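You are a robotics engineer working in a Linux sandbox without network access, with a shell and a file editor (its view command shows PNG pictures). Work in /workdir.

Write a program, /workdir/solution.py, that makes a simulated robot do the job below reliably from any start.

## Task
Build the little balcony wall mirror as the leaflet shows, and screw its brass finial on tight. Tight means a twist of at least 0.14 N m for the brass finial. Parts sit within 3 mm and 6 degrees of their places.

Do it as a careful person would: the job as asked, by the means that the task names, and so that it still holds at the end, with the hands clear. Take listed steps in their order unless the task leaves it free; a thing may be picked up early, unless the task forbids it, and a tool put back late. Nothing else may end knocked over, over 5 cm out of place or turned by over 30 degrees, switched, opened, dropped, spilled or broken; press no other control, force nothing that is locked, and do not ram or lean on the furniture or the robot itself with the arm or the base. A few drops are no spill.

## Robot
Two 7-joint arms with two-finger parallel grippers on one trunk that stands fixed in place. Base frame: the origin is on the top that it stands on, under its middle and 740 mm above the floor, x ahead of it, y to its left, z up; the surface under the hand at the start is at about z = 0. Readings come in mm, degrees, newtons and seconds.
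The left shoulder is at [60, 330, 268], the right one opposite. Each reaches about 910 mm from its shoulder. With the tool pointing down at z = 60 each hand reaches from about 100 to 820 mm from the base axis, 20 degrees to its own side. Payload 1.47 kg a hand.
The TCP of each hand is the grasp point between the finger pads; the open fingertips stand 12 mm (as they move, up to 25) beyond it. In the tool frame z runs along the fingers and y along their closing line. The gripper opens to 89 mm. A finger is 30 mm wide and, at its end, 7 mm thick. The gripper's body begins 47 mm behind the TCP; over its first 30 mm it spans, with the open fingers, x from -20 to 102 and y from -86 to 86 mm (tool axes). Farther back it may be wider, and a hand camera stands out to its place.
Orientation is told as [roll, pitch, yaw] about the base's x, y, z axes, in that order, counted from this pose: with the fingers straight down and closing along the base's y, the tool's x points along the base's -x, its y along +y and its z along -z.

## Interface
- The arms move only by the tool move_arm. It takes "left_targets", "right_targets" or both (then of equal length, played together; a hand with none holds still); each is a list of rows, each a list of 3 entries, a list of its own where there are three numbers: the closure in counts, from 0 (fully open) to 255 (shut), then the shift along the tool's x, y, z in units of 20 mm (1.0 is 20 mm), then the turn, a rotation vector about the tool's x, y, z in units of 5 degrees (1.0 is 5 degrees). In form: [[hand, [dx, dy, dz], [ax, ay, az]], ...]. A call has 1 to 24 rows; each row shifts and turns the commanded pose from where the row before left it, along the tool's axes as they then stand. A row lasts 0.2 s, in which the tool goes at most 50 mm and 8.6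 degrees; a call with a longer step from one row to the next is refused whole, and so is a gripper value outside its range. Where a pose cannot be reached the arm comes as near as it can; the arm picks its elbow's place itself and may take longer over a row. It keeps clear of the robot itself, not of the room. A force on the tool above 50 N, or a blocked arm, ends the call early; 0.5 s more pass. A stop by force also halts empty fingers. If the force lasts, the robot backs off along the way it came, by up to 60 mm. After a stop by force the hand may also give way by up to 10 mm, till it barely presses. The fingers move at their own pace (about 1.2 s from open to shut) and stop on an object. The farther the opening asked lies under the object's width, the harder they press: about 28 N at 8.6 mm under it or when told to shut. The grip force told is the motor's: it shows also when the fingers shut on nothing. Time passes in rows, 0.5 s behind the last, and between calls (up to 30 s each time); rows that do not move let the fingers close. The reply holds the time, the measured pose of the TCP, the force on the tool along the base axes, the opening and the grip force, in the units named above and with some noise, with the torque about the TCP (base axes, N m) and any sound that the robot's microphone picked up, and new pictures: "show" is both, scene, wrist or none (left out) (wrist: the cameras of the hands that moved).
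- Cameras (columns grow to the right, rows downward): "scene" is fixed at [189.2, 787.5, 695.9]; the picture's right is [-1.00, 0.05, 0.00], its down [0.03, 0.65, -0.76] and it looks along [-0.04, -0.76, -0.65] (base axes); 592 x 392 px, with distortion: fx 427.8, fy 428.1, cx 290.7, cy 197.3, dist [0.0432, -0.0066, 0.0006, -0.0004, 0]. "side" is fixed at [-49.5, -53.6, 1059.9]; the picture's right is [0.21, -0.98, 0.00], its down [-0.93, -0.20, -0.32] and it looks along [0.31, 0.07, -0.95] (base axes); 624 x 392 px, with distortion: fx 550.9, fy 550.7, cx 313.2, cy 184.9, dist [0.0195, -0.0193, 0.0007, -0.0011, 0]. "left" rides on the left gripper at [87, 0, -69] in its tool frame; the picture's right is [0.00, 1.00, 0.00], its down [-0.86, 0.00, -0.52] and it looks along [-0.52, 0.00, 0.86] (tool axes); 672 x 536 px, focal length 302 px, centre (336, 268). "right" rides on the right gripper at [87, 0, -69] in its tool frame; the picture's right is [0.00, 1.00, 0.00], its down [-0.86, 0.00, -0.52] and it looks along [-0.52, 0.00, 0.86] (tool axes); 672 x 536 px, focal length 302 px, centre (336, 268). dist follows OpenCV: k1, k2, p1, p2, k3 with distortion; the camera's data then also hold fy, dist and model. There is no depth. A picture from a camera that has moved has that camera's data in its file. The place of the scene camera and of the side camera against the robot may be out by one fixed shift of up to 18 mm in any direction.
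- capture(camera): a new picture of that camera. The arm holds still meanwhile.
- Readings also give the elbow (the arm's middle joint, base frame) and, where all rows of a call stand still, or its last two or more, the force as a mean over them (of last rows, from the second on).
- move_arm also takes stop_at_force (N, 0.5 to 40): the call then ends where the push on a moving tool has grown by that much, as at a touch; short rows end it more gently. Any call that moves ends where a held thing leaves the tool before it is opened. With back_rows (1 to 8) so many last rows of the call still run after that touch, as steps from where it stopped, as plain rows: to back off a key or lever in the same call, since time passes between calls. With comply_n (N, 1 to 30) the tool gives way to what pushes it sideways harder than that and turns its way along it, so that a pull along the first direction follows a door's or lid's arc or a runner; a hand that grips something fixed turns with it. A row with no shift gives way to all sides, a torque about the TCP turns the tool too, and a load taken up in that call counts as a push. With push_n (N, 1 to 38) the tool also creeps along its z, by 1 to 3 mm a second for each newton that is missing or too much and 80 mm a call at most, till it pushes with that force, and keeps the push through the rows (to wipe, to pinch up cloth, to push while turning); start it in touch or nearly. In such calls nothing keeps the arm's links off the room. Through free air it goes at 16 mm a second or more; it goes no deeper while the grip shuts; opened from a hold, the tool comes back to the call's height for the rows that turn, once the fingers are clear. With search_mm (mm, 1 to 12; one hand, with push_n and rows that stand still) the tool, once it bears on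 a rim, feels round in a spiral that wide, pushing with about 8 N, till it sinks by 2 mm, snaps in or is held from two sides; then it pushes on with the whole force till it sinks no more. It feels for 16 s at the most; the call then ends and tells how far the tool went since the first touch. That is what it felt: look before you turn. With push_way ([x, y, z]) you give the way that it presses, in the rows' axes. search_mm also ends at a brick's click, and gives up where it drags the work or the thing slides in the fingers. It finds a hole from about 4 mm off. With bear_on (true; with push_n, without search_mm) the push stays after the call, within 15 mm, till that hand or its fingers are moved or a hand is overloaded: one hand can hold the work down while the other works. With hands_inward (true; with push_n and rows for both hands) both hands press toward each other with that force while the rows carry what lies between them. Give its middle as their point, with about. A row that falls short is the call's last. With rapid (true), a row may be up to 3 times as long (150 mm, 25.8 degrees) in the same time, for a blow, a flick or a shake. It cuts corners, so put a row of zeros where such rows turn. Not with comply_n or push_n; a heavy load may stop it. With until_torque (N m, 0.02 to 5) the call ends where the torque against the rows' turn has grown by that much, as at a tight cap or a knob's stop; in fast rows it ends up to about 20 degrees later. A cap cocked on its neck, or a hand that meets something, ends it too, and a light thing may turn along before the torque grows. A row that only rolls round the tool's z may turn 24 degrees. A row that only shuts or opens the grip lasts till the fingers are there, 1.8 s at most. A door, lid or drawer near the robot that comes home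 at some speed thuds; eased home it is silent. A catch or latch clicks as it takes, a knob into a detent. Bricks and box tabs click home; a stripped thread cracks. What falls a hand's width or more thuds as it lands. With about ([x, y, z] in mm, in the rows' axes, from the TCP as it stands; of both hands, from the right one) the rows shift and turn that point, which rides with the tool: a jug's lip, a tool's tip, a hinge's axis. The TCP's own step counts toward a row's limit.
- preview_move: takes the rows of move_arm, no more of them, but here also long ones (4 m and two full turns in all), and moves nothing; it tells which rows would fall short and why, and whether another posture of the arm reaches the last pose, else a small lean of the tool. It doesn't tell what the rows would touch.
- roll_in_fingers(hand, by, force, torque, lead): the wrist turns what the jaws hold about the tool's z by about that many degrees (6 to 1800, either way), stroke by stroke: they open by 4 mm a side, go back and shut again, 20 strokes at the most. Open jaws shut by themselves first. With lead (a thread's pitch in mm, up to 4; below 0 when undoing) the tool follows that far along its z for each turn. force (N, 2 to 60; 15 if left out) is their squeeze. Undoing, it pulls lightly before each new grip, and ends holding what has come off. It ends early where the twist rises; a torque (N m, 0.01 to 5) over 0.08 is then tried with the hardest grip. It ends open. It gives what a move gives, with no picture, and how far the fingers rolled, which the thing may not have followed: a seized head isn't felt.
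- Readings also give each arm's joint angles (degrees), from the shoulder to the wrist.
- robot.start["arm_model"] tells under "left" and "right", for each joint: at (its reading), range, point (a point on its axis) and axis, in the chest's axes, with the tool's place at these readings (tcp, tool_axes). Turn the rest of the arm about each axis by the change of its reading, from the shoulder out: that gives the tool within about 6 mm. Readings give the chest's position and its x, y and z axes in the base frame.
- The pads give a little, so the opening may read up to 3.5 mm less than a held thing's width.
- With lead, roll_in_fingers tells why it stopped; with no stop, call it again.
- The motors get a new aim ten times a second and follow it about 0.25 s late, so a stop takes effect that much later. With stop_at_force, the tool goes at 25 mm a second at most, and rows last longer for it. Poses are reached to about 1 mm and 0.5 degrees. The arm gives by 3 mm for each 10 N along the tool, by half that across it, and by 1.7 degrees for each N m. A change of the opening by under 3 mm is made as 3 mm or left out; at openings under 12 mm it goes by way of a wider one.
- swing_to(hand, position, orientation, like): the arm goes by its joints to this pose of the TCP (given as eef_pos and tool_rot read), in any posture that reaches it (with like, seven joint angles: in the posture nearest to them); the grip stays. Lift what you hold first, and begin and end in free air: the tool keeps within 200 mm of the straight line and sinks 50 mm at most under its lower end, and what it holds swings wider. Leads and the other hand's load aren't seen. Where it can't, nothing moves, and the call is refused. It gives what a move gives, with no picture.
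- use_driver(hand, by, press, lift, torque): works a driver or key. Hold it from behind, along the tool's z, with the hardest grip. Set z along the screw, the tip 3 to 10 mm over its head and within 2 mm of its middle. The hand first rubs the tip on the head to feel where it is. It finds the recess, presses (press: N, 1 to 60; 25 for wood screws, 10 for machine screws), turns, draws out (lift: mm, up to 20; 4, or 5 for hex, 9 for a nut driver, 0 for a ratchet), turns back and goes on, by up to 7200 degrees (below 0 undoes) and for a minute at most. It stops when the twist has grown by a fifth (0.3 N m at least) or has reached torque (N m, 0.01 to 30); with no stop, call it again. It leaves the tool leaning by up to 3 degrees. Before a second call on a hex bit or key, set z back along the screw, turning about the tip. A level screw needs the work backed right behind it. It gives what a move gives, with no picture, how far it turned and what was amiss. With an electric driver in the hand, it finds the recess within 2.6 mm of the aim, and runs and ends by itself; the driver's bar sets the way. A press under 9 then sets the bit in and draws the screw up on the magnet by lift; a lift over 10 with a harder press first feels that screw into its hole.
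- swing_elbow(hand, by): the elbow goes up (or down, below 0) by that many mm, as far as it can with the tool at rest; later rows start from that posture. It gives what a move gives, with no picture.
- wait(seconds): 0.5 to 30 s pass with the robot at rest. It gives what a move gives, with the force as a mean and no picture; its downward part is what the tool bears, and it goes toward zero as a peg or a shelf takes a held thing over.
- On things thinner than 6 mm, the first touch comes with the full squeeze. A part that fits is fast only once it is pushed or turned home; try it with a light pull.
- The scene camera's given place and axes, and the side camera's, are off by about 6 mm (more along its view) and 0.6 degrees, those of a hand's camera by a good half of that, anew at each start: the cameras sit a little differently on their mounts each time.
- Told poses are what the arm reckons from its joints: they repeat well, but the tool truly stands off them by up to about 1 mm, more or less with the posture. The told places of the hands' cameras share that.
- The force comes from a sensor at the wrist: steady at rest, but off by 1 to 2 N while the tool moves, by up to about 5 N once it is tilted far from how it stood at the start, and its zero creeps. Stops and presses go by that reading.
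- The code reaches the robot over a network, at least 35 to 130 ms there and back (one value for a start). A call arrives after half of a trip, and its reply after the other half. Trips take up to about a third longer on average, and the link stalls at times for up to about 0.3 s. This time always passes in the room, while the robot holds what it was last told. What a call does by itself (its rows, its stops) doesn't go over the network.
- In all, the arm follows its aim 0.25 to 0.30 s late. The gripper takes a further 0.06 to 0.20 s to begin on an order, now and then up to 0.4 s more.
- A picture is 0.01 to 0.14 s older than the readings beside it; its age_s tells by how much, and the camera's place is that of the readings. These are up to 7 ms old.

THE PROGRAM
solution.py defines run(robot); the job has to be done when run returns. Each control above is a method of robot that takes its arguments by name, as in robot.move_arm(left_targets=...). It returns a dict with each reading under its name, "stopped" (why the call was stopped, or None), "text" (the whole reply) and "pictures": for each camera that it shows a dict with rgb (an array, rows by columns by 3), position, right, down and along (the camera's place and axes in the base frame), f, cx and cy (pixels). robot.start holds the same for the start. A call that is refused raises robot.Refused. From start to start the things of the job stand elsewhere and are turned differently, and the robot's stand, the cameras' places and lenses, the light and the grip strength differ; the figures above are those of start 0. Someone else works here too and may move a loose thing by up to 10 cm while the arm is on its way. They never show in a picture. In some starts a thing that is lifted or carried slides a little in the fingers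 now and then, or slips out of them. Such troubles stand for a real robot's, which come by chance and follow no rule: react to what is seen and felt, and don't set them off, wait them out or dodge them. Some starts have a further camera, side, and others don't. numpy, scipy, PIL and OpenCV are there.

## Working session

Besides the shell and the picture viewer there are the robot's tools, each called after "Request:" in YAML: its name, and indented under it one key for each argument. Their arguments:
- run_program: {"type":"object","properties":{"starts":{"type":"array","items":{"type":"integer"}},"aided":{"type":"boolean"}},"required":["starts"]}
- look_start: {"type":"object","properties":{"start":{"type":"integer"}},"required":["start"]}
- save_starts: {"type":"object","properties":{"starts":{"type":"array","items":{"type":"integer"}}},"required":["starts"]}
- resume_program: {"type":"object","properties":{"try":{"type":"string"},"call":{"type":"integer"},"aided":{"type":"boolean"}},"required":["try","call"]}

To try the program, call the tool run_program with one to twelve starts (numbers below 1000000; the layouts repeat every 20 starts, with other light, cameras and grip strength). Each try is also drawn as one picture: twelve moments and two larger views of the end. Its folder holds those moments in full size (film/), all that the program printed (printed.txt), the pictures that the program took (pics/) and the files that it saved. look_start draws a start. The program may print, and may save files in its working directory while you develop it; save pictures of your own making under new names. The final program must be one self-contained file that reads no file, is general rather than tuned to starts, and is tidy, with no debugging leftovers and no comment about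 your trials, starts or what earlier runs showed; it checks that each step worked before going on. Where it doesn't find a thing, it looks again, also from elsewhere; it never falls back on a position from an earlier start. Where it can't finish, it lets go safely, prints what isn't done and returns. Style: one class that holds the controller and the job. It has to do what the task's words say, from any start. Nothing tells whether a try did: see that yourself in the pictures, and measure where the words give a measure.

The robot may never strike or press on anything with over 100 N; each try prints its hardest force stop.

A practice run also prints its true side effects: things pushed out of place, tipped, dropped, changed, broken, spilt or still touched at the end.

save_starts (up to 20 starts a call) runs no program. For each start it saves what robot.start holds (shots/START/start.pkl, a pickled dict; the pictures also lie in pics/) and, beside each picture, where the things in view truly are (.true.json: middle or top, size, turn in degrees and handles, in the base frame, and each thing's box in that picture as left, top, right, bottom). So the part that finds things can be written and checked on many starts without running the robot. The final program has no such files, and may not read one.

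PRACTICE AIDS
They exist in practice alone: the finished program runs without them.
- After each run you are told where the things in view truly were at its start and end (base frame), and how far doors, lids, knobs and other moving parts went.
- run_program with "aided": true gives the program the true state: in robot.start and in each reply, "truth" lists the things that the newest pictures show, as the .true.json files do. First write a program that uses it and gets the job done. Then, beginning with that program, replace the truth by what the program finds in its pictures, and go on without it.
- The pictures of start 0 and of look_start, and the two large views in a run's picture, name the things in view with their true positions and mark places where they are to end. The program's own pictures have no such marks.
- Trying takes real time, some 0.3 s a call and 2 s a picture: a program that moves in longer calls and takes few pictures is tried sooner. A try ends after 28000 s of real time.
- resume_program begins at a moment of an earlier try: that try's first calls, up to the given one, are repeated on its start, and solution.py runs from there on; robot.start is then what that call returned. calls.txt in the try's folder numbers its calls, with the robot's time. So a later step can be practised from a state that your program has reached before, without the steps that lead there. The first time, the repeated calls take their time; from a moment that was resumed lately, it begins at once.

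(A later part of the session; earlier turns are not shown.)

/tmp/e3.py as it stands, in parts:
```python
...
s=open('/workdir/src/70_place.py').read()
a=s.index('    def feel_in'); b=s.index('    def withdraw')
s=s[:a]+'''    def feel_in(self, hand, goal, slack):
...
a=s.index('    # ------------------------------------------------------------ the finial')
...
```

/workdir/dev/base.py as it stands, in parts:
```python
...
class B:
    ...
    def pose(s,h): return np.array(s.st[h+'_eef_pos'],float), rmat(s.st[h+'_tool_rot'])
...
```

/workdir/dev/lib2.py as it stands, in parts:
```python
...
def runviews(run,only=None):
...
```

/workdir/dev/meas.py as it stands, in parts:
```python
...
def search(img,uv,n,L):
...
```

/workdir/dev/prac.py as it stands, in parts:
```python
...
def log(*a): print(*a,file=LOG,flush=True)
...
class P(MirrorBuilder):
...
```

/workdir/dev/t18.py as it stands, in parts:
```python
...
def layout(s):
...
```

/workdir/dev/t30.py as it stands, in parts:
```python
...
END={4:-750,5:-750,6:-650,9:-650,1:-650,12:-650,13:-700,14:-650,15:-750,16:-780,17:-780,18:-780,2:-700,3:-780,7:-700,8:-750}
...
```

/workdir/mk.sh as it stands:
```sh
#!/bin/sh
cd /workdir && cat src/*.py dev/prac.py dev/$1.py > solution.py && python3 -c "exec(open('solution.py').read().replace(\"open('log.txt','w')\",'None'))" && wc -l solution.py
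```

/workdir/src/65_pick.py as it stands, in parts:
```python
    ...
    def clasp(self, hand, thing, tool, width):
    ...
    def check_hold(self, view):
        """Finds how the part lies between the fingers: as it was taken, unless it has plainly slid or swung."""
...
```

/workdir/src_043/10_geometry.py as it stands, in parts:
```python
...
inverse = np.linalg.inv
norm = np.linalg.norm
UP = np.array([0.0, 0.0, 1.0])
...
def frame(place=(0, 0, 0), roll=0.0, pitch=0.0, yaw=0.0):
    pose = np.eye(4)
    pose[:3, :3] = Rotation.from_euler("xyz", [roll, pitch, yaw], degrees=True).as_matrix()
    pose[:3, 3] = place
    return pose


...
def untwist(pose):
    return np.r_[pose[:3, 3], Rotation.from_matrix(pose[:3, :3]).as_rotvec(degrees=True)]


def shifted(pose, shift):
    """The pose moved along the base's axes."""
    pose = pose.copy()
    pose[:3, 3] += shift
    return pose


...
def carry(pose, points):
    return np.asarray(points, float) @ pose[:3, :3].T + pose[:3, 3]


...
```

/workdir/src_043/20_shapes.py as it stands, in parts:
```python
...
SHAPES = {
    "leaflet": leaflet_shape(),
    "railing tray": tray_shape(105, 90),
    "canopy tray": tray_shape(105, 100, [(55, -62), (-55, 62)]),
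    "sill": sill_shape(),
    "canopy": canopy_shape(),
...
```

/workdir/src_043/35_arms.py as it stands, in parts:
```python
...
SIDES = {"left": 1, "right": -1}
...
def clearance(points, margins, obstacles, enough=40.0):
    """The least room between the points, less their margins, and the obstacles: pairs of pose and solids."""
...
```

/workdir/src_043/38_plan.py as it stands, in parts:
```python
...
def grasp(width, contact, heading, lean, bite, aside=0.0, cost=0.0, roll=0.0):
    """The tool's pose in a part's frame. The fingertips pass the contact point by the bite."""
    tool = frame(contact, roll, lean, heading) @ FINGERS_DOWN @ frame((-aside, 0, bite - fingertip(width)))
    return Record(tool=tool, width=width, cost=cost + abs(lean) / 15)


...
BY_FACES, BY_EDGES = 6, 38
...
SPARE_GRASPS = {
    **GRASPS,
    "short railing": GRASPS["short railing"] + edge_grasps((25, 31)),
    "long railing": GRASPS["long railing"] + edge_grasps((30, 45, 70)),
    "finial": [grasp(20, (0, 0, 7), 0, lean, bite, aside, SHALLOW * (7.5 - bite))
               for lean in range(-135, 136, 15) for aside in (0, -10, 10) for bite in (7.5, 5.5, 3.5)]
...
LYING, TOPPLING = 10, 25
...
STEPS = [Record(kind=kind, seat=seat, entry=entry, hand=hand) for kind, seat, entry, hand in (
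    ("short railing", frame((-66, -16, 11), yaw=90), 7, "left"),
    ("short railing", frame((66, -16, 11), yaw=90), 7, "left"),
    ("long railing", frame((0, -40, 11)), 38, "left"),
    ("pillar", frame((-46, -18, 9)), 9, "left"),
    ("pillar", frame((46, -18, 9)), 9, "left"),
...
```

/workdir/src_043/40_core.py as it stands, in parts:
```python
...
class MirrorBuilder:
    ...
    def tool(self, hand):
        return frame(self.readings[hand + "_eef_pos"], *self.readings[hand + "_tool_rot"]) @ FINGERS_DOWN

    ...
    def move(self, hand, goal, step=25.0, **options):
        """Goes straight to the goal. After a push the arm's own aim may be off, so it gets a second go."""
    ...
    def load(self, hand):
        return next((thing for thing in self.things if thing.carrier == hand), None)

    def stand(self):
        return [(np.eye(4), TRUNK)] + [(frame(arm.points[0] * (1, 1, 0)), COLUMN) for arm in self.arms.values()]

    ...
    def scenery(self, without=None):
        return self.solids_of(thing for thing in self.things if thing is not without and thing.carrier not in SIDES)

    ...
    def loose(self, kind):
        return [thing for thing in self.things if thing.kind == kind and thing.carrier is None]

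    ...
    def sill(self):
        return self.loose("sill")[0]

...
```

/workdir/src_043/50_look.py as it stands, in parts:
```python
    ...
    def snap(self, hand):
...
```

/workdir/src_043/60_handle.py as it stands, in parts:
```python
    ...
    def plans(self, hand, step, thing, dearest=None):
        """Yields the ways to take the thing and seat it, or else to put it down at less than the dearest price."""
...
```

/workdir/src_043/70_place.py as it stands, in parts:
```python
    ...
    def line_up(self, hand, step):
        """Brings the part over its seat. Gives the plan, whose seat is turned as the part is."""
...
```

```bash
cd /workdir; sed -n "/STASH 2/,\$p" runs/046_start66/log.txt | cut -c1-170 | grep -v "sill True\|leads_on False\|seat .*None" | sed 's/ leal:[^ ]* .*sils:[^ ]*//; s/ pilp.*//; s/ T \[[^]]*\]//' | awk '/^PRESS/{p++; if(p>3) next} !/^PRESS/{if(!/hold/)p=0} {print}' | head -50
```

```text
STASH 2 call 205
==== STEP 2 long railing t304
plan left land long railing [526.4 228.9   3.5] y-24.9 t90.1 1.3s 4 previews cost 24.0 tool [545.7 199.   27.4] hd -205 lean -0 local [30.  24.1 19. ]
plan right land long railing [526.4 228.9   3.5] y-24.9 t90.1 1.0s 5 previews cost 30.7 tool [491.3 224.3  26.6] hd -25 lean 0 local [ 30.  -23.1  19. ]
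#224 review left 1.8s: canc:0.97 lonr:0.76
#227 review left 1.3s: canc:0.97 lonr:0.86
#234 hold long railing m0.76 s1.00 m0.76 s1.00  [-0.3, 0.3, 0.2, 0.1, -0.1, -0.2] gap 38.1
#234 HANDOVER left
   #236 t344 swing_to {} -> [350.1  69.2 375.2] F [-0.2 -1.4 -1.4] gap 0.0 | stopped (left hand): the held thing left the tool; the commanded pose is now the measured one
SETBACK #236 RuntimeError: the left hand is stopped on its way | add add add fetch hand_over hand_over travel swing
==== STEP 2 long railing t344
plan left land long railing [336.2 230.1   3.3] y79.2 t89.8 1.7s 4 previews cost 24.4 tool [349.2 197.   27.4] hd 79 lean -0 local [-30.   24.1  19. ]
plan right land long railing [336.2 230.1   3.3] y79.2 t89.8 1.3s 5 previews cost 30.1 tool [360.4 256.   27.5] hd -101 lean 0 local [30.  24.1 19. ]
#253 review left 1.5s: canc:0.97 lonr:0.80
#256 review left 1.9s: canc:0.97 lonr:0.83
#263 hold long railing m0.78 s1.00 m0.78 s1.00  [0.3, -0.5, 0.1, 0.1, -0.1, -0.1] gap 38.1
#263 HANDOVER left
   REFUSED swing_to it found no way there; nothing moved
   #265 t386 swing_to {} -> [334.7 118.  378.6] F [ 0.6 -0.1 -0.3] gap 0.0 | stopped (left hand): the held thing left the tool; the commanded pose is now the measured one
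SETBACK #265 RuntimeError: the left hand is stopped on its way | add add add fetch hand_over hand_over travel swing swing
==== STEP 2 long railing t386
plan left seat long railing [79.3 87.7 -0. ] y-155.5 t0.2 1.6s 4 previews cost 7.1 tool [111.  102.   45.4] hd -156 lean -10 local [-34.7   0.   45.4]
#279 review left 1.0s: canc:0.97 lonr:0.99(e1,0,-180)
#282 review left 1.4s: canc:0.97 lonr:0.99(e1,0,-180)
#289 hold long railing m0.81 s1.00 m0.79 s1.00  [-0.4, -0.5, -0.3, 0.0, -0.0, -0.2] gap 5.9
#295 hold long railing m0.76 s1.00 m0.76 s1.00  [0.0, 0.1, -0.0, 0.0, 0.1, -0.0] gap 5.9
#298 hold long railing m0.71 s1.00 m0.72 s1.00  [-0.1, 0.0, -0.0, 0.1, -0.0, -0.1] gap 5.9
PRESS long railing short 14.2 at [255.2, 103.4, 75.9] F [0.1, -0.5, 0.4] #302
PRESS long railing short 14.3 at [254.8, 103.5, 76.0] F [0.2, -0.4, 0.4] #305
PRESS long railing short 14.3 at [254.5, 102.8, 76.0] F [0.2, -0.4, 0.2] #308
#318 hold long railing m0.73 s1.00 m0.75 s1.00  [0.2, -0.0, 0.1, -0.2, -0.0, 0.0] gap 5.9
#355 hold long railing m0.74 s1.00 m0.74 s1.00  [-0.1, 0.0, -0.1, -0.0, 0.1, -0.0] gap 5.9
#392 hold long railing m0.72 s1.00 m0.74 s1.00  [0.1, -0.0, 0.2, -0.0, 0.2, -0.0] gap 5.9
#429 hold long railing m0.73 s1.00 m0.75 s1.00  [-0.1, -0.0, -0.0, -0.1, 0.0, -0.0] gap 5.9
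SETBACK #453 RuntimeError: the long railing does not go into its slot | add add add insert wedge_in
==== STEP 2 long railing t598
#457 SHOW long railing m0.30 s0.88 [0.0, 0.0, 0.0, 0.0, 0.0, 0.0]
#462 hold long railing m0.74 s1.00 m0.76 s1.00  [-0.1, 0.1, 0.1, 0.3, 0.2, 0.1] gap 5.9
#465 hold long railing m0.68 s1.00 m0.71 s1.00  [-0.0, 0.0, -0.0, -0.2, -0.0, -0.1] gap 5.9
PRESS long railing short 13.7 at [254.6, 104.3, 75.6] F [0.4, -0.8, 0.5] #469
PRESS long railing short 13.8 at [254.8, 104.6, 75.7] F [0.3, -0.6, 0.3] #472
PRESS long railing short 14.1 at [254.1, 104.3, 76.0] F [0.4, -0.5, 0.6] #475
#485 hold long railing m0.75 s1.00 m0.75 s1.00  [0.0, -0.1, -0.1, -0.0, 0.1, -0.1] gap 5.9
#522 hold long railing m0.73 s1.00 m0.73 s1.00  [-0.0, 0.0, -0.0, -0.0, 0.0, 0.0] gap 5.9
#559 hold long railing m0.72 s1.00 m0.74 s1.00  [0.1, -0.0, 0.1, -0.0, -0.0, -0.0] gap 5.9
#596 hold long railing m0.74 s1.00 m0.74 s1.00  [-0.2, 0.0, -0.1, 0.1, 0.2, 0.0] gap 5.9
SETBACK #620 RuntimeError: the long railing does not go into its slot | add add add insert wedge_in
==== STEP 2 long railing t788
#624 SHOW long railing m0.32 s0.88 [-3.4, 0.2, -2.1, 0.3, 5.6, 0.4]
#626 hold long railing m0.77 s1.00 m0.84 s1.00  [-0.0, -0.2, 0.2, 0.0, 0.9, -0.3] gap 5.9
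```

```bash
cd /workdir; python3 - <<'E'
import glob,re,ast,collections
S=collections.defaultdict(list); out=collections.defaultdict(list); N=collections.Counter()
for f in sorted(glob.glob('/workdir/runs/0[234]*/log.txt')):
    r=f.split('/')[-2]
    if r<'027': continue
    kind=None
    for l in open(f):
        m=re.match(r'==== STEP \d (.*) t',l)
        if m: kind=m.group(1)
        m=re.match(r'#(\d+) (hold|SHOW) (short railing|long railing|pillar|canopy|dome|finial) .*(\[.*\])',l)
        if m:
            v=ast.literal_eval(m.group(4))
            if max(abs(v[0]),abs(v[2]))>2.5 or abs(v[4])>6: S[m.group(3)].append('%s#%s%s(%.0f,%.0f,%.0f°)'%(r[1:3]+'_'+r[9:],m.group(1),m.group(2)[0],v[0],v[2],v[4]))
        if 'left the tool' in l: out[kind].append(r[1:3]+'_'+r[9:]+l.split()[0]+' '+l.split()[2][:5]+' z'+re.search(r'-> \[(.*?)\]',l).group(1).split()[2])
        if l.startswith('plan') and 'cost' in l: N[kind]+=1
for k in ('short railing','long railing','pillar','canopy','dome'): print(k,N[k],'SLIDES',' '.join(S[k]),'\n   OUT',out[k])
E
```

```text
Traceback (most recent call last):
  File "<stdin>", line 14, in <module>
AttributeError: 'NoneType' object has no attribute 'group'
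```

```bash
cd /workdir; cat > dev/t61.py <<'E'
import glob,re,ast,collections,sys
S=collections.defaultdict(list); out=collections.defaultdict(list); N=collections.Counter()
for f in sorted(glob.glob('/workdir/runs/0*/log.txt')):
    r=f.split('/')[-2]
    if r<sys.argv[1]: continue
    kind=None; w=0
    for l in open(f):
        m=re.match(r'==== STEP \d (.*) t',l)
        if m: kind=m.group(1)
        m=re.match(r'#(\d+) (hold|SHOW) (short railing|long railing|pillar|canopy|dome|finial) .*(\[.*\])',l)
        if m:
            v=ast.literal_eval(m.group(4)); w='gap 38' in l
            if max(abs(v[0]),abs(v[2]))>2.5 or abs(v[4])>6: S[m.group(3)].append('%s#%s%s(%.0f,%.0f,%.0f°)'%(r[1:3]+'_'+r[9:],m.group(1),m.group(2)[0],v[0],v[2],v[4]))
        if 'left the tool' in l and '->' in l: out[kind].append(r[1:3]+'_'+r[9:]+l.split()[0]+l.split()[2][:1]+' z'+re.search(r'-> \[(.*?)\]',l).group(1).split()[2]+('E' if w else ''))
        if l.startswith('plan') and 'cost' in l: N[kind]+=1
for k in ('short railing','long railing','pillar','canopy','dome'): print(k,N[k],'SLIDES',' '.join(S[k]),'\n   OUT',out[k])
E
python3 dev/t61.py 027
```

```text
short railing 451 SLIDES 29_1#92h(-1,5,-2°) 29_9#108h(-0,3,3°) 32_17#56h(-2,0,8°) 38_43#504h(-4,3,17°) 38_43#613h(-1,3,7°) 38_43#675h(-1,4,3°) 38_44#52h(-1,10,8°) 38_44#58h(1,15,-3°) 38_44#64h(-4,-1,13°) 39_44#58h(-1,-3,7°) 39_44#112S(1,4,-4°) 40_60#385S(5,4,-4°) 40_61#102h(-1,5,-2°) 40_64#58h(-0,3,-1°) 40_64#109S(-2,-2,8°) 40_70#111S(-6,10,23°) 41_44#205S(-16,24,63°) 41_69#224S(11,24,-0°) 42_44#156h(0,4,-0°) 42_69#55h(0,3,-2°) 43_61#55h(-2,5,2°) 43_61#124S(1,-3,2°) 46_72#43h(-2,5,10°) 46_75#50h(-4,3,13°) 46_81#78h(-1,-3,3°) 46_81#83S(2,3,-3°) 
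   OUT ['38_43#618s z379.3', '41_44#111s z136.1', '42_44#152m z344.5E', '42_63#181s z214.7', '42_66#128m z31.7E', '43_66#92m z66.', '46_75#94s z212.', '46_77#121s z383.7E']
long railing 127 SLIDES 40_64#225h(-3,9,10°) 40_64#231h(-1,7,8°) 46_66#624S(-3,-2,6°) 46_66#818S(0,7,3°) 46_66#823h(-2,-4,1°) 46_66#985S(2,5,-1°) 46_66#987h(-2,-5,1°) 46_66#1346S(1,8,0°) 46_66#1348h(-2,-5,1°) 46_66#1540S(1,6,1°) 46_66#1707S(-1,5,4°) 46_66#1709h(-2,-5,1°) 46_66#1739S(-1,23,26°) 46_66#1741h(-1,-10,0°) 
   OUT ['36_39#131s z141.7', '41_70#286s z126.4', '42_70#246s z159.8E', '43_70#245m z42.', '46_66#236s z375.2E', '46_66#265s z378.6E', '46_76#368s z295.5E']
pillar 236 SLIDES 32_1#188h(0,3,0°) 32_14#208h(13,11,-49°) 32_14#215h(-17,6,64°) 32_16#296h(13,15,-50°) 32_16#316h(-0,-3,1°) 32_16#321h(0,10,-2°) 32_3#229h(11,4,-41°) 32_7#188h(13,11,-51°) 32_7#195h(-14,1,48°) 
   OUT []
canopy 65 SLIDES 29_9#302h(1,4,-3°) 32_1#417h(0,4,-2°) 32_17#269h(1,4,-3°) 38_55#291h(1,4,-3°) 38_59#242h(1,3,-3°) 39_55#244h(1,3,-2°) 40_60#603h(1,3,-2°) 40_60#607h(0,3,-1°) 40_70#287h(1,3,-2°) 
   OUT ['39_44#382m z99.5', '39_44#403m z99.1']
dome 170 SLIDES 32_13#294h(-7,12,17°) 32_13#556h(3,0,-12°) 32_7#326h(-7,12,14°) 32_7#672h(-15,19,91°) 
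   OUT []
```

```bash
cd /workdir; cat > dev/t62.py <<'E'
# share of upright railings dropped round the sill for which a plan exists
exec(open("/workdir/dev/t30.py").read().split("\nif __name__")[0])
rng=np.random.default_rng(1); k=sys.argv[1]+' railing'; cases=[]
while len(cases)<24:
    s=int(rng.integers(20)); b=layout(s); b.table_end=END.get(s,-700); th=b.loose(k)[0]; b.things=[t for t in b.things if t.kind!=k or t is th]
    p=carry(b.sill.pose,(rng.uniform(-150,150),rng.uniform(-120,120),0)); th.pose=frame((p[0],p[1],0),yaw=rng.uniform(0,360))
    c=clearance(carry(th.pose,SHAPES[k].points)+UP,0.,b.scenery(th)+b.stand())
    if 2<c<35: cases.append((b,th,c))
base=list(SPARE_GRASPS[k]); half=SHAPES[k].hull[:,0].max()
def extra(xs,leans,z=30,bite=9): return [grasp(BY_FACES,(e*x,0,z),h,l*s,bite,cost=3) for x in xs for e in(-1,1) for h in ((0,180) if k[0]=='s' else (0,)) for l in leans for s in (-1,1)]
for name,more in (('base',[]),('ends',extra((half-8,),(0,20,35))),('steep',extra((half-8,),(0,20,35,50,62))),('steep+',extra((half-8,),(0,20,35,50,62))+extra((half-2,),(0,20,35,50,62),34,4))):
    SPARE_GRASPS[k]=base+more; o=''; t0=time.time()
    for b,th,c in cases:
        o+='.X'[not any(next(b.plans(h,STEPS[0 if k[0]=='s' else 2],th,TOPPLING),None) for h in SIDES)]
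    print(name,o,o.count('X'),'%.0fs'%(time.time()-t0),flush=True)
print([round(c) for b,th,c in cases])
E
(timeout 550 python3 dev/t62.py long > /tmp/l.txt &); timeout 550 python3 dev/t62.py short; sleep 20; cat /tmp/l.txt
```

```text
base .................X...... 1 22s
ends ........................ 0 24s
steep ........................ 0 23s
steep+ ........................ 0 24s
[23, 28, 35, 15, 12, 3, 6, 34, 11, 28, 23, 29, 7, 34, 25, 5, 8, 6, 12, 21, 11, 18, 32, 24]
base ...........X............ 1 18s
ends ........................ 0 20s
steep ........................ 0 19s
steep+ ........................ 0 19s
[15, 23, 6, 6, 11, 27, 21, 3, 16, 5, 32, 2, 10, 33, 7, 3, 11, 14, 18, 15, 19, 8, 27, 4]
```

```bash
cd /workdir; grep -n "review left\|plan left seat" runs/046_start78/log.txt | head -12 | cut -c1-60; python3 - <<'E'
import cv2,glob,numpy as np
exec(open('/workdir/dev/lib2.py').read())
V=runviews('046_start78'); ns=[n for n,v in V.items() if v.hand=='left' and v.tool[2,3]<140 and v.tool[1,3]>200][:9]
print(ns)
ims=[V[n].rgb[...,::-1] for n in (ns[0],ns[1],ns[-1])]
cv2.imwrite('/workdir/pics/a.png',np.hstack([cv2.resize(i[60:500,100:572],(500,466)) for i in ims]))
E
```

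```text
10:#21 review left 0.5s: leal:0.78 rait:0.93 cant:1.00 sils:
11:#23 review left 0.3s: leal:0.78 rait:0.93 cant:0.94(e4,0,
12:#25 review left 0.4s: leal:0.78 rait:0.89(e4,-0,0) cant:0
13:#27 review left 0.3s: leal:0.78 rait:0.89(e4,-0,0) cant:0
14:#29 review left 0.3s: leal:1.00 rait:0.91 cant:0.96 sils:
15:#31 review left 0.4s: leal:0.77 rait:0.99 cant:1.00(e4,-0
19:plan left seat short railing [275.7 236.3   4.5] y-115.2 
20:#38 review left 2.5s: leal:0.91 rait:1.00(e3,-0,0) cant:1
21:#41 review left 2.0s: leal:1.00 rait:1.00(e3,-0,0) cant:1
32:plan left seat short railing [317.  323.8   5.8] y-115.3 
33:#76 review left 1.6s: leal:1.00 rait:1.00(e3,-1,1) cant:1
34:#79 review left 1.0s: leal:1.00 rait:0.99(e4,-1,1) cant:1
[41, 48, 79, 86, 112, 115, 122, 200, 207]
```

View /workdir/pics/a.png

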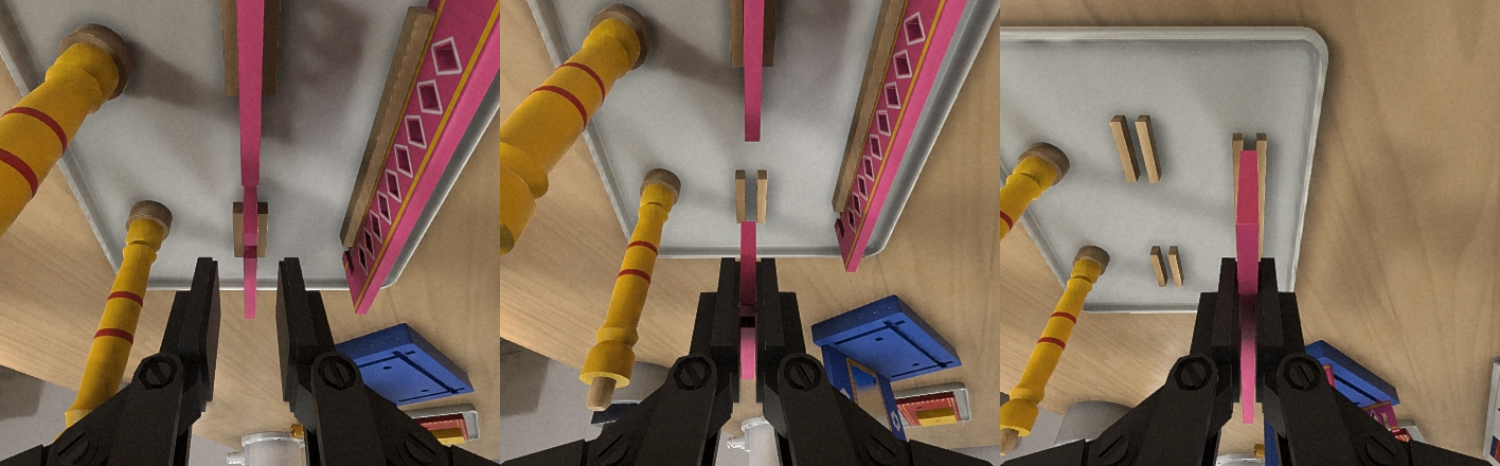

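```bash
cd /workdir; cat > dev/run_x.py <<'E'
DEEP=0
def run(robot):
    b=P(robot); b.__dict__.update(pickle.load(open('/workdir/runs/046_start75/state_0.pkl','rb')))
    V=pickle.load(open('/workdir/runs/046_start75/views.pkl','rb'))[83]
    b.readings.update(V['readings']); h='left'
    b.things=[Record(kind=k,pose=p,carrier=c,trust=t,lead=0.0,close=True) for k,p,c,t in V['after']]
    b.closures[h]=int(round(255*(1-22/88.9)))
    th=min(b.loose('short railing'),key=lambda t:norm(t.pose[:2,3]-(180,0)))
    T=th.pose@grasp(6,(-10,0,30),0,0,9+DEEP).tool; th.tries=2
    b.clasp(h,th,T,6); b.move(h,shifted(T,UP*15),4.0); b.move(h,shifted(T,UP*60)); b.check_hold(b.snap(h))
    try: b.line_up(h,STEPS[0]); print('kept',b.readings['time'],untwist(th.pose@inverse(inverse(T)@V['after'][0][1]*0+th.pose)).round(1))
    except RuntimeError as e: print(e,b.readings['time'],b.readings['stopped'],b.tool(h)[:3,3])
E
./mk.sh run_x; sed -n 83,95p runs/046_start75/calls.txt | tr '\n' ';'
```

```text
2022 solution.py
83 144.5 s capture;84 145.3 s preview_move;85 146.2 s move_arm;86 148.3 s move_arm;87 149.7 s move_arm;88 151.2 s move_arm;89 152.2 s move_arm;90 152.3 s capture;91 152.5 s preview_move;92 152.6 s preview_move;93 154.4 s move_arm;94 156.6 s swing_to;95 160.7 s move_arm;
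```

Request:
resume_program:
  try: "046_start75"
  call: 83
  aided: true

```text
start 75: the program ran to its end; ended at 156 s after 10 calls; force stops 0; side effects: none; picture: runs/047_start75/film.png
truly, at the start (base frame, mm): mirror wall sill middle [351.0, 3.0, 88.0], turned 81.0 degrees; short railing middle [262.0, 346.0, 24.0], turned -80.0 degrees; short railing middle [279.0, 251.0, 24.0], turned -80.0 degrees; long railing middle [330.0, 309.0, 24.0], turned -80.0 degrees; turned pillar middle [212.0, 329.0, 66.0], turned -80.0 degrees; turned pillar middle [226.0, 250.0, 66.0], turned -80.0 degrees; red canopy middle [345.0, -282.0, 16.0], turned -89.0 degrees; white dome middle [240.0, -220.0, 19.0], turned 110.0 degrees; brass finial middle [136.0, -210.0, 10.0], turned 33.0 degrees; railing tray middle [276.0, 300.0, 8.0], turned -80.0 degrees; balcony mirror leaflet middle [539.0, -270.0, 133.0], turned -86.0 degrees; canopy tray middle [306.0, -283.0, 7.0], turned -89.0 degrees
truly, at the end (base frame, mm): mirror wall sill middle [351.0, 3.0, 88.0], turned 81.0 degrees; short railing middle [262.0, -92.0, 3.0], turned 96.0 degrees; short railing middle [279.0, 251.0, 24.0], turned -80.0 degrees; long railing middle [329.0, 309.0, 24.0], turned -80.0 degrees; turned pillar middle [211.0, 328.0, 66.0], turned -80.0 degrees; turned pillar middle [225.0, 250.0, 66.0], turned -80.0 degrees; red canopy middle [345.0, -282.0, 16.0], turned -89.0 degrees; white dome middle [240.0, -220.0, 19.0], turned 110.0 degrees; brass finial middle [136.0, -210.0, 10.0], turned 33.0 degrees; canopy tray middle [306.0, -283.0, 7.0], turned -89.0 degrees; balcony mirror leaflet middle [539.0, -270.0, 133.0], turned -86.0 degrees; railing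 tray middle [275.0, 300.0, 8.0], turned -80.0 degrees
the left hand is stopped on its way 155.7 stopped (left hand): the held thing left the tool; the commanded pose is now the measured one [313.7 -57.6 210.4]
```

```bash
cd /workdir && cat dev/run_x.py && wc -l src/*.py && cat src/38_plan.py
```

```text
DEEP=0
def run(robot):
    b=P(robot); b.__dict__.update(pickle.load(open('/workdir/runs/046_start75/state_0.pkl','rb')))
    V=pickle.load(open('/workdir/runs/046_start75/views.pkl','rb'))[83]
    b.readings.update(V['readings']); h='left'
    b.things=[Record(kind=k,pose=p,carrier=c,trust=t,lead=0.0,close=True) for k,p,c,t in V['after']]
    b.closures[h]=int(round(255*(1-22/88.9)))
    th=min(b.loose('short railing'),key=lambda t:norm(t.pose[:2,3]-(180,0)))
    T=th.pose@grasp(6,(-10,0,30),0,0,9+DEEP).tool; th.tries=2
    b.clasp(h,th,T,6); b.move(h,shifted(T,UP*15),4.0); b.move(h,shifted(T,UP*60)); b.check_hold(b.snap(h))
    try: b.line_up(h,STEPS[0]); print('kept',b.readings['time'],untwist(th.pose@inverse(inverse(T)@V['after'][0][1]*0+th.pose)).round(1))
    except RuntimeError as e: print(e,b.readings['time'],b.readings['stopped'],b.tool(h)[:3,3])
  103 src/10_geometry.py
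  281 src/20_shapes.py
  301 src/30_vision.py
  108 src/35_arms.py
  136 src/38_plan.py
  227 src/40_core.py
  188 src/50_look.py
  146 src/60_handle.py
  129 src/65_pick.py
  227 src/70_place.py
   59 src/80_job.py
 1905 total
# ---------------------------------------------------------------- grasps and steps

# A part may slide in the fingers, so this is the cost of each mm by which they take it less deep than they might.
SHALLOW = 3


def grasp(width, contact, heading, lean, bite, aside=0.0, cost=0.0, roll=0.0):
    """The tool's pose in a part's frame. The fingertips pass the contact point by the bite."""
    tool = frame(contact, roll, lean, heading) @ FINGERS_DOWN @ frame((-aside, 0, bite - fingertip(width)))
    return Record(tool=tool, width=width, cost=cost + abs(lean) / 15)


# The widths of a railing between the fingers.
BY_FACES, BY_EDGES = 6, 38


def railing_grasps(places, headings):
    return [grasp(BY_FACES, (x, 0, 30), heading, lean, 9, cost=abs(x) / 25)
            for x in places for heading in headings for lean in (0, -10, 10, -15, 15, -20, 20, -25, 25, -35, 35)]


def edge_grasps(places):
    """For a railing that lies flat: near one end, with the camera outward, so as to leave room for the other hand."""
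    return [grasp(BY_EDGES, (end * x, 0, 19), 90 + 90 * end, 0, bite, cost=x / 5 - SHALLOW * bite, roll=roll)
            for x in places for end in (-1, 1) for roll in (-90, 90) for bite in (1.8, 1.0, 0.0)]


def round_grasps(width, height, bites, leans):
    """Leaning fingers take the part near their lower corner."""
    return [grasp(width, (0, 0, height), 0, lean, bite, -np.sign(lean) * aside, SHALLOW * (bites[0] - bite) + aside / 5)
            for lean in leans for bite in bites for aside in ((0, 5, 10) if lean else (0,))]


GRASPS = {
    "short railing": railing_grasps((0, -10, -16, -19, -22, -25), (0, 180)),
    "long railing": railing_grasps((0, -20, 20, -32, 32, -43, 43), (0,)),
    "pillar": [grasp(17, (0, 0, 104), 0, lean, 16 if abs(lean) < 30 else 7) for lean in range(-30, 91, 10)],
    "canopy": [grasp(54, (0, 0, 16), heading, 0, 4.5, cost=cost)
               for heading, cost in ((90, 0), (270, 1), (0, 3), (180, 3))],
    "dome": round_grasps(50, 8, (5, 3.5), range(-30, 41, 10)) + [grasp(50, (0, 0, 8), 0, 0, -2, cost=20)],
    "finial": round_grasps(20, 7, (5,), (0,)),
}

# On its stud the finial is held higher, so that the fingertips do not rub on the dome.
FINIAL_GRIP = grasp(20, (0, 0, 7), 0, 0, 3)

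# Grasps that serve only to bring a part to a better place. The finial is taken across at any angle, or by its ends.
SPARE_GRASPS = {
    **GRASPS,
    "short railing": GRASPS["short railing"] + edge_grasps((25, 31)),
    "long railing": GRASPS["long railing"] + edge_grasps((30, 45, 70)),
    "finial": [grasp(20, (0, 0, 7), 0, lean, bite, aside, SHALLOW * (7.5 - bite))
               for lean in range(-135, 136, 15) for aside in (0, -10, 10) for bite in (7.5, 5.5, 3.5)]
    + [grasp(32, (0, 0, 16), 0, 0, bite, aside, 8 + SHALLOW * (7.5 - bite), roll)
       for aside in (0, -10, 10) for roll in (-90, 90) for bite in (7.5, 4.5)],
}

# The angles by which a part may have swung between the pads.
SWINGS = range(-90, 91, 10)

# The most that the hand can lean near the table.
STEEPEST = 62

# Let go with less than this tilt, a part comes to stand on the table.
STANDS = {"short railing": 45, "long railing": 30, "pillar": 2, "canopy": 3, "dome": 15, "finial": 31}

# What it costs to put a part down lying, and to let it topple.
LYING, TOPPLING = 10, 25

# The lead of the finial's thread, the twist in N m from which it counts as tight, and the longest turn in one grip.
PITCH, TIGHT, STROKE = 1.0, 0.14, 220

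# In the leaflet's order: the part, its seat in the sill's frame, and how far above the seat it first meets it.
STEPS = [Record(kind=kind, seat=seat, entry=entry, hand=hand) for kind, seat, entry, hand in (
    ("short railing", frame((-66, -16, 11), yaw=90), 7, "left"),
    ("short railing", frame((66, -16, 11), yaw=90), 7, "left"),
    ("long railing", frame((0, -40, 11)), 38, "left"),
    ("pillar", frame((-46, -18, 9)), 9, "left"),
    ("pillar", frame((46, -18, 9)), 9, "left"),
    ("canopy", frame((0, 0, 118)), 58, "right"),
    ("dome", frame((0, 0, 140)), 36, "right"),
    ("finial", frame((0, 0, 167.3)), 8.3, "right"),
)]

# A railing enters corner first: its slope, and how far short of the slot's end that corner is aimed.
WEDGES = {"short railing": (3.5, 1.5), "long railing": (1.6, 0.7)}


def is_tight(finial):
    """The twist reads too low at rest, so the turn made since it first read as tight counts toward the margin."""
    return finial.twist + finial.beyond / 1500 >= TIGHT + 0.07


def wedge(kind, hold):
    """The tool's move that tips a held part about the corner which is to enter first, and the way to that corner."""
    end = np.sign(inverse(hold)[0, 3]) if SHAPES[kind].period == 180 else -1
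    corner = hold @ frame((end * SHAPES[kind].hull[:, 0].max(), 0, 0))
    return corner @ frame(pitch=end * WEDGES.get(kind, (0, 0))[0]) @ inverse(corner), end


def best_of(options, count=None):
    """The first so many options, sorted by cost."""
    return sorted(itertools.islice(options, count), key=lambda option: option.cost)


def cheapest_first(options, work_out, slack):
    """Yields what the options work out to, which costs more than they do, in order of cost give or take the slack."""
    ready = []
    for option in best_of(options):
        while ready and ready[0].cost < option.cost + slack:
            yield ready.pop(0)
        ready = best_of(ready + work_out(option))
    yield from ready


# Where to try beside a rim, nearest first. The camera judges best across its view, so most hops go along it.
HOPS = sorted(((0.45 * i + 0.225 * (j % 2), 0.4 * j, 0) for i in range(-5, 6) for j in range(-3, 4)),
              key=lambda hop: np.hypot(hop[0], 1.6 * hop[1]))[1:50]

# Where the right hand looks from, as place, heading and lean; the left hand takes the mirror images.
LOOKOUTS = [((260, -220, 400), 0, 0), ((360, -200, 370), 180, 10), ((190, -230, 300), 135, 25),
            ((340, -450, 370), 180, 10), ((380, 0, 400), 180, 10), ((300, -400, 380), 90, 10),
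            ((330, -100, 380), -90, 10), ((200, 0, 420), -30, 0)]


def lookout(hand, number):
    (x, y, z), heading, lean = LOOKOUTS[number]
    return tool_pose((x, -SIDES[hand] * y, z), -SIDES[hand] * heading, lean)


def viewpoint(target, reach, heading, lean):
    """The tool's pose that shows the target from that far, just in front of the fingers."""
    tool = tool_pose((0, 0, 0), heading, lean)
    return shifted(tool, target - carry(tool, np.add((87, 0, -69), np.multiply(reach, (-0.39, 0, 0.92)))))
```

```bash
cd /workdir && cat src/40_core.py
```

```text
# ---------------------------------------------------------------- the job

TABLE, BACK_WALL = solid(1500, 1500, (-100, 0)), solid((690, 900), 1500, (0, 900))
UNSEEN = [solid((120, 700), 900, (0, 180)), solid((470, 700), 900, (0, 270))]
TRUNK = [rod(50, (0, 75)), solid((-68, 78), 33, (75, 120)), solid((-60, 25), 25, (0, 900))]
COLUMN = [rod(64, (0, 25)), rod(52, (0, 200)), rod(72, (200, 345))]

# Each hand keeps this far from the other arm's shoulder; its TCP and its load keep farther off by so much.
BERTH = [rod(122, (205, 330)), rod(100, (170, 365))]
TCP_BERTH, LOAD_BERTH = 52, 28

# Shares of a contour that match the picture: enough to confirm a thing that is known to be there,
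# to believe in a thing, and to stop looking for a better one.
GLIMPSED, TRUSTED, SURE = 0.3, 0.5, 0.7
FOUND = 1.05

# From how many pixels across a picture may overrule an earlier one.
CLOSE = {"canopy": 65, "long railing": 32, "short railing": 25, "pillar": 32, "dome": 32, "finial": 25}


class MirrorBuilder:
    """Moves both arms, keeps track of the things on the table and builds the mirror."""

    def __init__(self, robot):
        self.robot = robot
        self.readings = dict(robot.start)
        self.arms = {hand: arm_chain(robot.start, hand) for hand in SIDES}
        self.mounts = {hand: None for hand in SIDES}
        self.closures = {hand: 0 for hand in SIDES}
        self.casts = {hand: [] for hand in SIDES}
        self.out_of_reach = {hand: [] for hand in SIDES}
        self.aim = None
        self.table_end = int(min(-600, carry(self.tool("right"), hand_cloud(89)[0])[:, 1].min() - 30))
        self.things = []
        self.memory = []
        self.upset = {"finial"}
        self.steps_done = 0

    # ------------------------------------------------------------ readings and plain moves

    def call(self, control, **arguments):
        reply = getattr(self.robot, control)(**arguments)
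        self.readings.update(reply)
        return reply

    def tool(self, hand):
        return frame(self.readings[hand + "_eef_pos"], *self.readings[hand + "_tool_rot"]) @ FINGERS_DOWN

    def angles(self, hand):
        return np.array(self.readings[hand + "_joint angles"], float)

    def gap(self, hand):
        return min(max(self.readings[hand + "_finger_gap"], 0.0), 89.0)

    def row(self, hand, start, goal):
        step = untwist(inverse(start) @ goal)
        return [self.closures[hand], (step[:3] / 20).tolist(), (step[3:] / 5).tolist()]

    def rows(self, hand, goal, step, turn=8.0):
        start = self.tool(hand)
        length, angle = apart(start, goal)
        count = int(max(length / step, angle / turn) + 1)
        poses = [between(start, goal, i / count) for i in range(count + 1)]
        return [self.row(hand, a, b) for a, b in zip(poses, poses[1:])]

    def play(self, hand, rows, **options):
        """Tells whether all rows ran."""
        for first in range(0, len(rows), 24):
            reply = self.call("move_arm", **{hand + "_targets": rows[first:first + 24]}, **options)
            if "out of reach" in reply["text"]:
                raise self.dead_end(hand, "falls short")
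            if reply["stopped"]:
                return False
        return True

    def move(self, hand, goal, step=25.0, **options):
        """Goes straight to the goal. After a push the arm's own aim may be off, so it gets a second go."""
        for _ in range(2):
            if self.play(hand, self.rows(hand, goal, step), **options) and apart(self.tool(hand), goal)[0] < 3:
                return
            if self.readings["stopped"]:
                break
        raise self.dead_end(hand, "is stopped on its way")

    def dead_end(self, hand, what):
        """The setback of not getting there; the pose that the hand was bound for is not tried again."""
        self.out_of_reach[hand].append((self.aim, 8))
        return RuntimeError(f"the {hand} hand {what}")

    def barred(self, hand, tool):
        return any(max(apart(tool, pose)) < radius for pose, radius in self.out_of_reach[hand])

    def set_gap(self, hand, gap):
        self.closures[hand] = int(np.clip(round(255 * (1 - gap / 88.9)), 0, 255))
        self.play(hand, [[self.closures[hand], [0, 0, 0], [0, 0, 0]]])

    # ------------------------------------------------------------ room to move

    def load(self, hand):
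        return next((thing for thing in self.things if thing.carrier == hand), None)

    def stand(self):
        return [(np.eye(4), TRUNK)] + [(frame(arm.points[0] * (1, 1, 0)), COLUMN) for arm in self.arms.values()]

    def robot_parts(self, hand):
        """The stand and the other arm."""
        other = OTHER[hand]
        gripper = self.tool(other), sum(gripper_solids(self.gap(other)), [])
        return self.stand() + [gripper] + limbs(self.arms[other], self.angles(other))

    def solids_of(self, things):
        return [(self.place_of(thing), SHAPES[thing.kind].solids) for thing in things]

    def berth(self, hand):
        return [(frame(self.arms[OTHER[hand]].points[0] * (1, 1, 0)), BERTH)]

    def room(self, margin=0.0):
        """The table and the walls, and until the leaflet is found all the space that things may take up."""
        solids = [TABLE, BACK_WALL, solid(1500, (-1500, self.table_end), (0, 900))]
        return [(frame((-margin, margin, 0)), solids if self.loose("leaflet") else solids + UNSEEN)]

    def scenery(self, without=None):
        return self.solids_of(thing for thing in self.things if thing is not without and thing.carrier not in SIDES)

    def obstacles(self, hand, without=None):
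        """What is in the hand's way once the other arm is parked."""
        return self.room(25) + self.scenery(without) + self.berth(hand) + self.stand()

    def arm_room(self, hand, angles):
        """How far forearm and wrist keep from the room and the things in it."""
        points = arm_at(self.arms[hand], angles)[1]
        return clearance(np.linspace(points[3], points[5], 12), 60.0, self.room() + self.scenery())

    def place_of(self, thing):
        """A thing's pose is kept in the frame of its carrier: a hand, the sill or none."""
        if thing.carrier in SIDES:
            return self.tool(thing.carrier) @ thing.pose
        return self.sill.pose @ thing.pose if thing.carrier else thing.pose

    def loose(self, kind):
        return [thing for thing in self.things if thing.kind == kind and thing.carrier is None]

    @property
    def sill(self):
        return self.loose("sill")[0]

    def free(self, hand, tools, room, robot_room=3.0, walls=True):
        """Whether the hand and its load have that room from the scenery, and from the robot, at all these poses."""
        points, margins = hand_cloud(round(self.gap(hand)))
        load = self.load(hand)
        held = carry(load.pose, SHAPES[load.kind].points) if load else np.zeros((0, 3))
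        body = np.vstack([points, held]), np.pad(margins, (0, len(held)))
        tips = np.vstack([(0, 0, 0), held]), np.r_[TCP_BERTH, np.full(len(held), LOAD_BERTH)]
        demands = ((*tips, self.berth(hand), robot_room), (*body, self.scenery() + walls * self.room(), room),
                   (*body, self.berth(hand) + self.robot_parts(hand), robot_room))
        return all(clearance(carry(tool, cloud), extra, obstacles, least + 1) > least
                   for first in (2, 0, 1, 3) for tool in tools[first::4] for cloud, extra, obstacles, least in demands)

    def gate(self, hand, pose, angles, height, ahead):
        """The pose raised to that height and moved ahead (below 0: toward the shoulder), if the line to it is free."""
        arm = self.arms[hand]
        way = 0 if ahead > 0 else bearing(pose[:3, 3] - arm.points[0])
        gate = shifted(pose, carry(frame(yaw=way), (ahead, 0, max(0, height - pose[2, 3]))))
        joints = joints_for(arm, gate, angles)
        if joints is not None and joints_for(arm, pose, joints) is not None:
            if self.free(hand, line(pose, gate)[1:], 10 if ahead else -20, -3, walls=False):
                return Record(pose=gate, joints=joints)
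        return None

    def route(self, hand, goal, lowest):
        """The lowest height at which the arm can swing over all that is in the way, and the swing's two ends."""
        start = self.tool(hand)
        leave = functools.lru_cache(None)(functools.partial(self.gate, hand, start, self.angles(hand)))
        arrive = functools.lru_cache(None)(functools.partial(self.gate, hand, goal, None))
        heights, aheads = range(max(lowest, int(min(start[2, 3], goal[2, 3]))), 600, 25), (0, 60, 130, -80, -180)
        ways = sorted(itertools.product(heights, aheads, aheads), key=lambda way: np.abs(way) @ (1, 3, 3))
        for height, out, back in ways:
            first, last = leave(height, out), arrive(height, back)
            if first and last:
                sweep = np.linspace(first.joints, last.joints, int(np.abs(last.joints - first.joints).max() / 4) + 8)
                if self.free(hand, [arm_at(self.arms[hand], angles)[0] for angles in sweep], 20):
                    rooms = [self.arm_room(hand, angles) for angles in sweep]
                    if min(rooms) > min(rooms[0], rooms[-1], 15) - 5:
                        return height, first, last
        raise self.dead_end(hand, "finds no free way")

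    def travel(self, hand, aim, offset=(0, 0, 0)):
        """Goes to the aim, or that far off it: straight if that is near; else rises, swings across and comes down."""
        self.aim, goal = aim, shifted(aim, offset)
        length, angle = apart(self.tool(hand), goal)
        if length < 150 and angle < 35 and joints_for(self.arms[hand], goal, self.angles(hand)) is not None:
            if self.free(hand, line(self.tool(hand), goal), 10):
                return self.move(hand, goal)
        height = -50
        for _ in range(4):
            height, first, last = self.route(hand, goal, height + 50)
            if apart(self.tool(hand), first.pose)[0] > 2:
                self.move(hand, first.pose)
            if self.swing(hand, self.angles(hand), last.joints, last.pose):
                return self.move(hand, goal) if apart(last.pose, goal)[0] > 2 else None
        raise self.dead_end(hand, "is refused every way")

    def swing(self, hand, first, last, goal, splits=2):
        """Goes by the joints, and tells whether it got there.

        The robot would leave a wide arc for a way of its own, so that is gone in halves, as is a refused swing.
        """
        middle = (first + last) / 2
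        start, *arc, end = (arm_at(self.arms[hand], angles)[0] for angles in np.linspace(first, last, 9))
        chord = np.linspace(start[:3, 3], end[:3, 3], 50)
        if all(norm(chord - pose[:3, 3], axis=1).min() < 120 and pose[2, 3] > chord[:, 2].min() - 30 for pose in arc):
            turn = Rotation.from_matrix((goal @ FINGERS_DOWN)[:3, :3]).as_euler("xyz", degrees=True)
            try:
                if self.call("swing_to", hand=hand, position=goal[:3, 3].tolist(), orientation=turn.tolist(),
                             like=last.tolist())["stopped"]:
                    raise self.dead_end(hand, "is stopped on its way")
                return True
            except self.robot.Refused:
                splits -= 1
        return (splits >= 0 and self.swing(hand, first, middle, arc[3], splits)
                and self.swing(hand, middle, last, goal, splits))

    def park(self, hand):
        goal = tool_pose((400, max(SIDES[hand] * 560, self.table_end + 140), 480), 180)
        if apart(self.tool(hand), goal)[0] > 10:
            self.travel(hand, goal)
```

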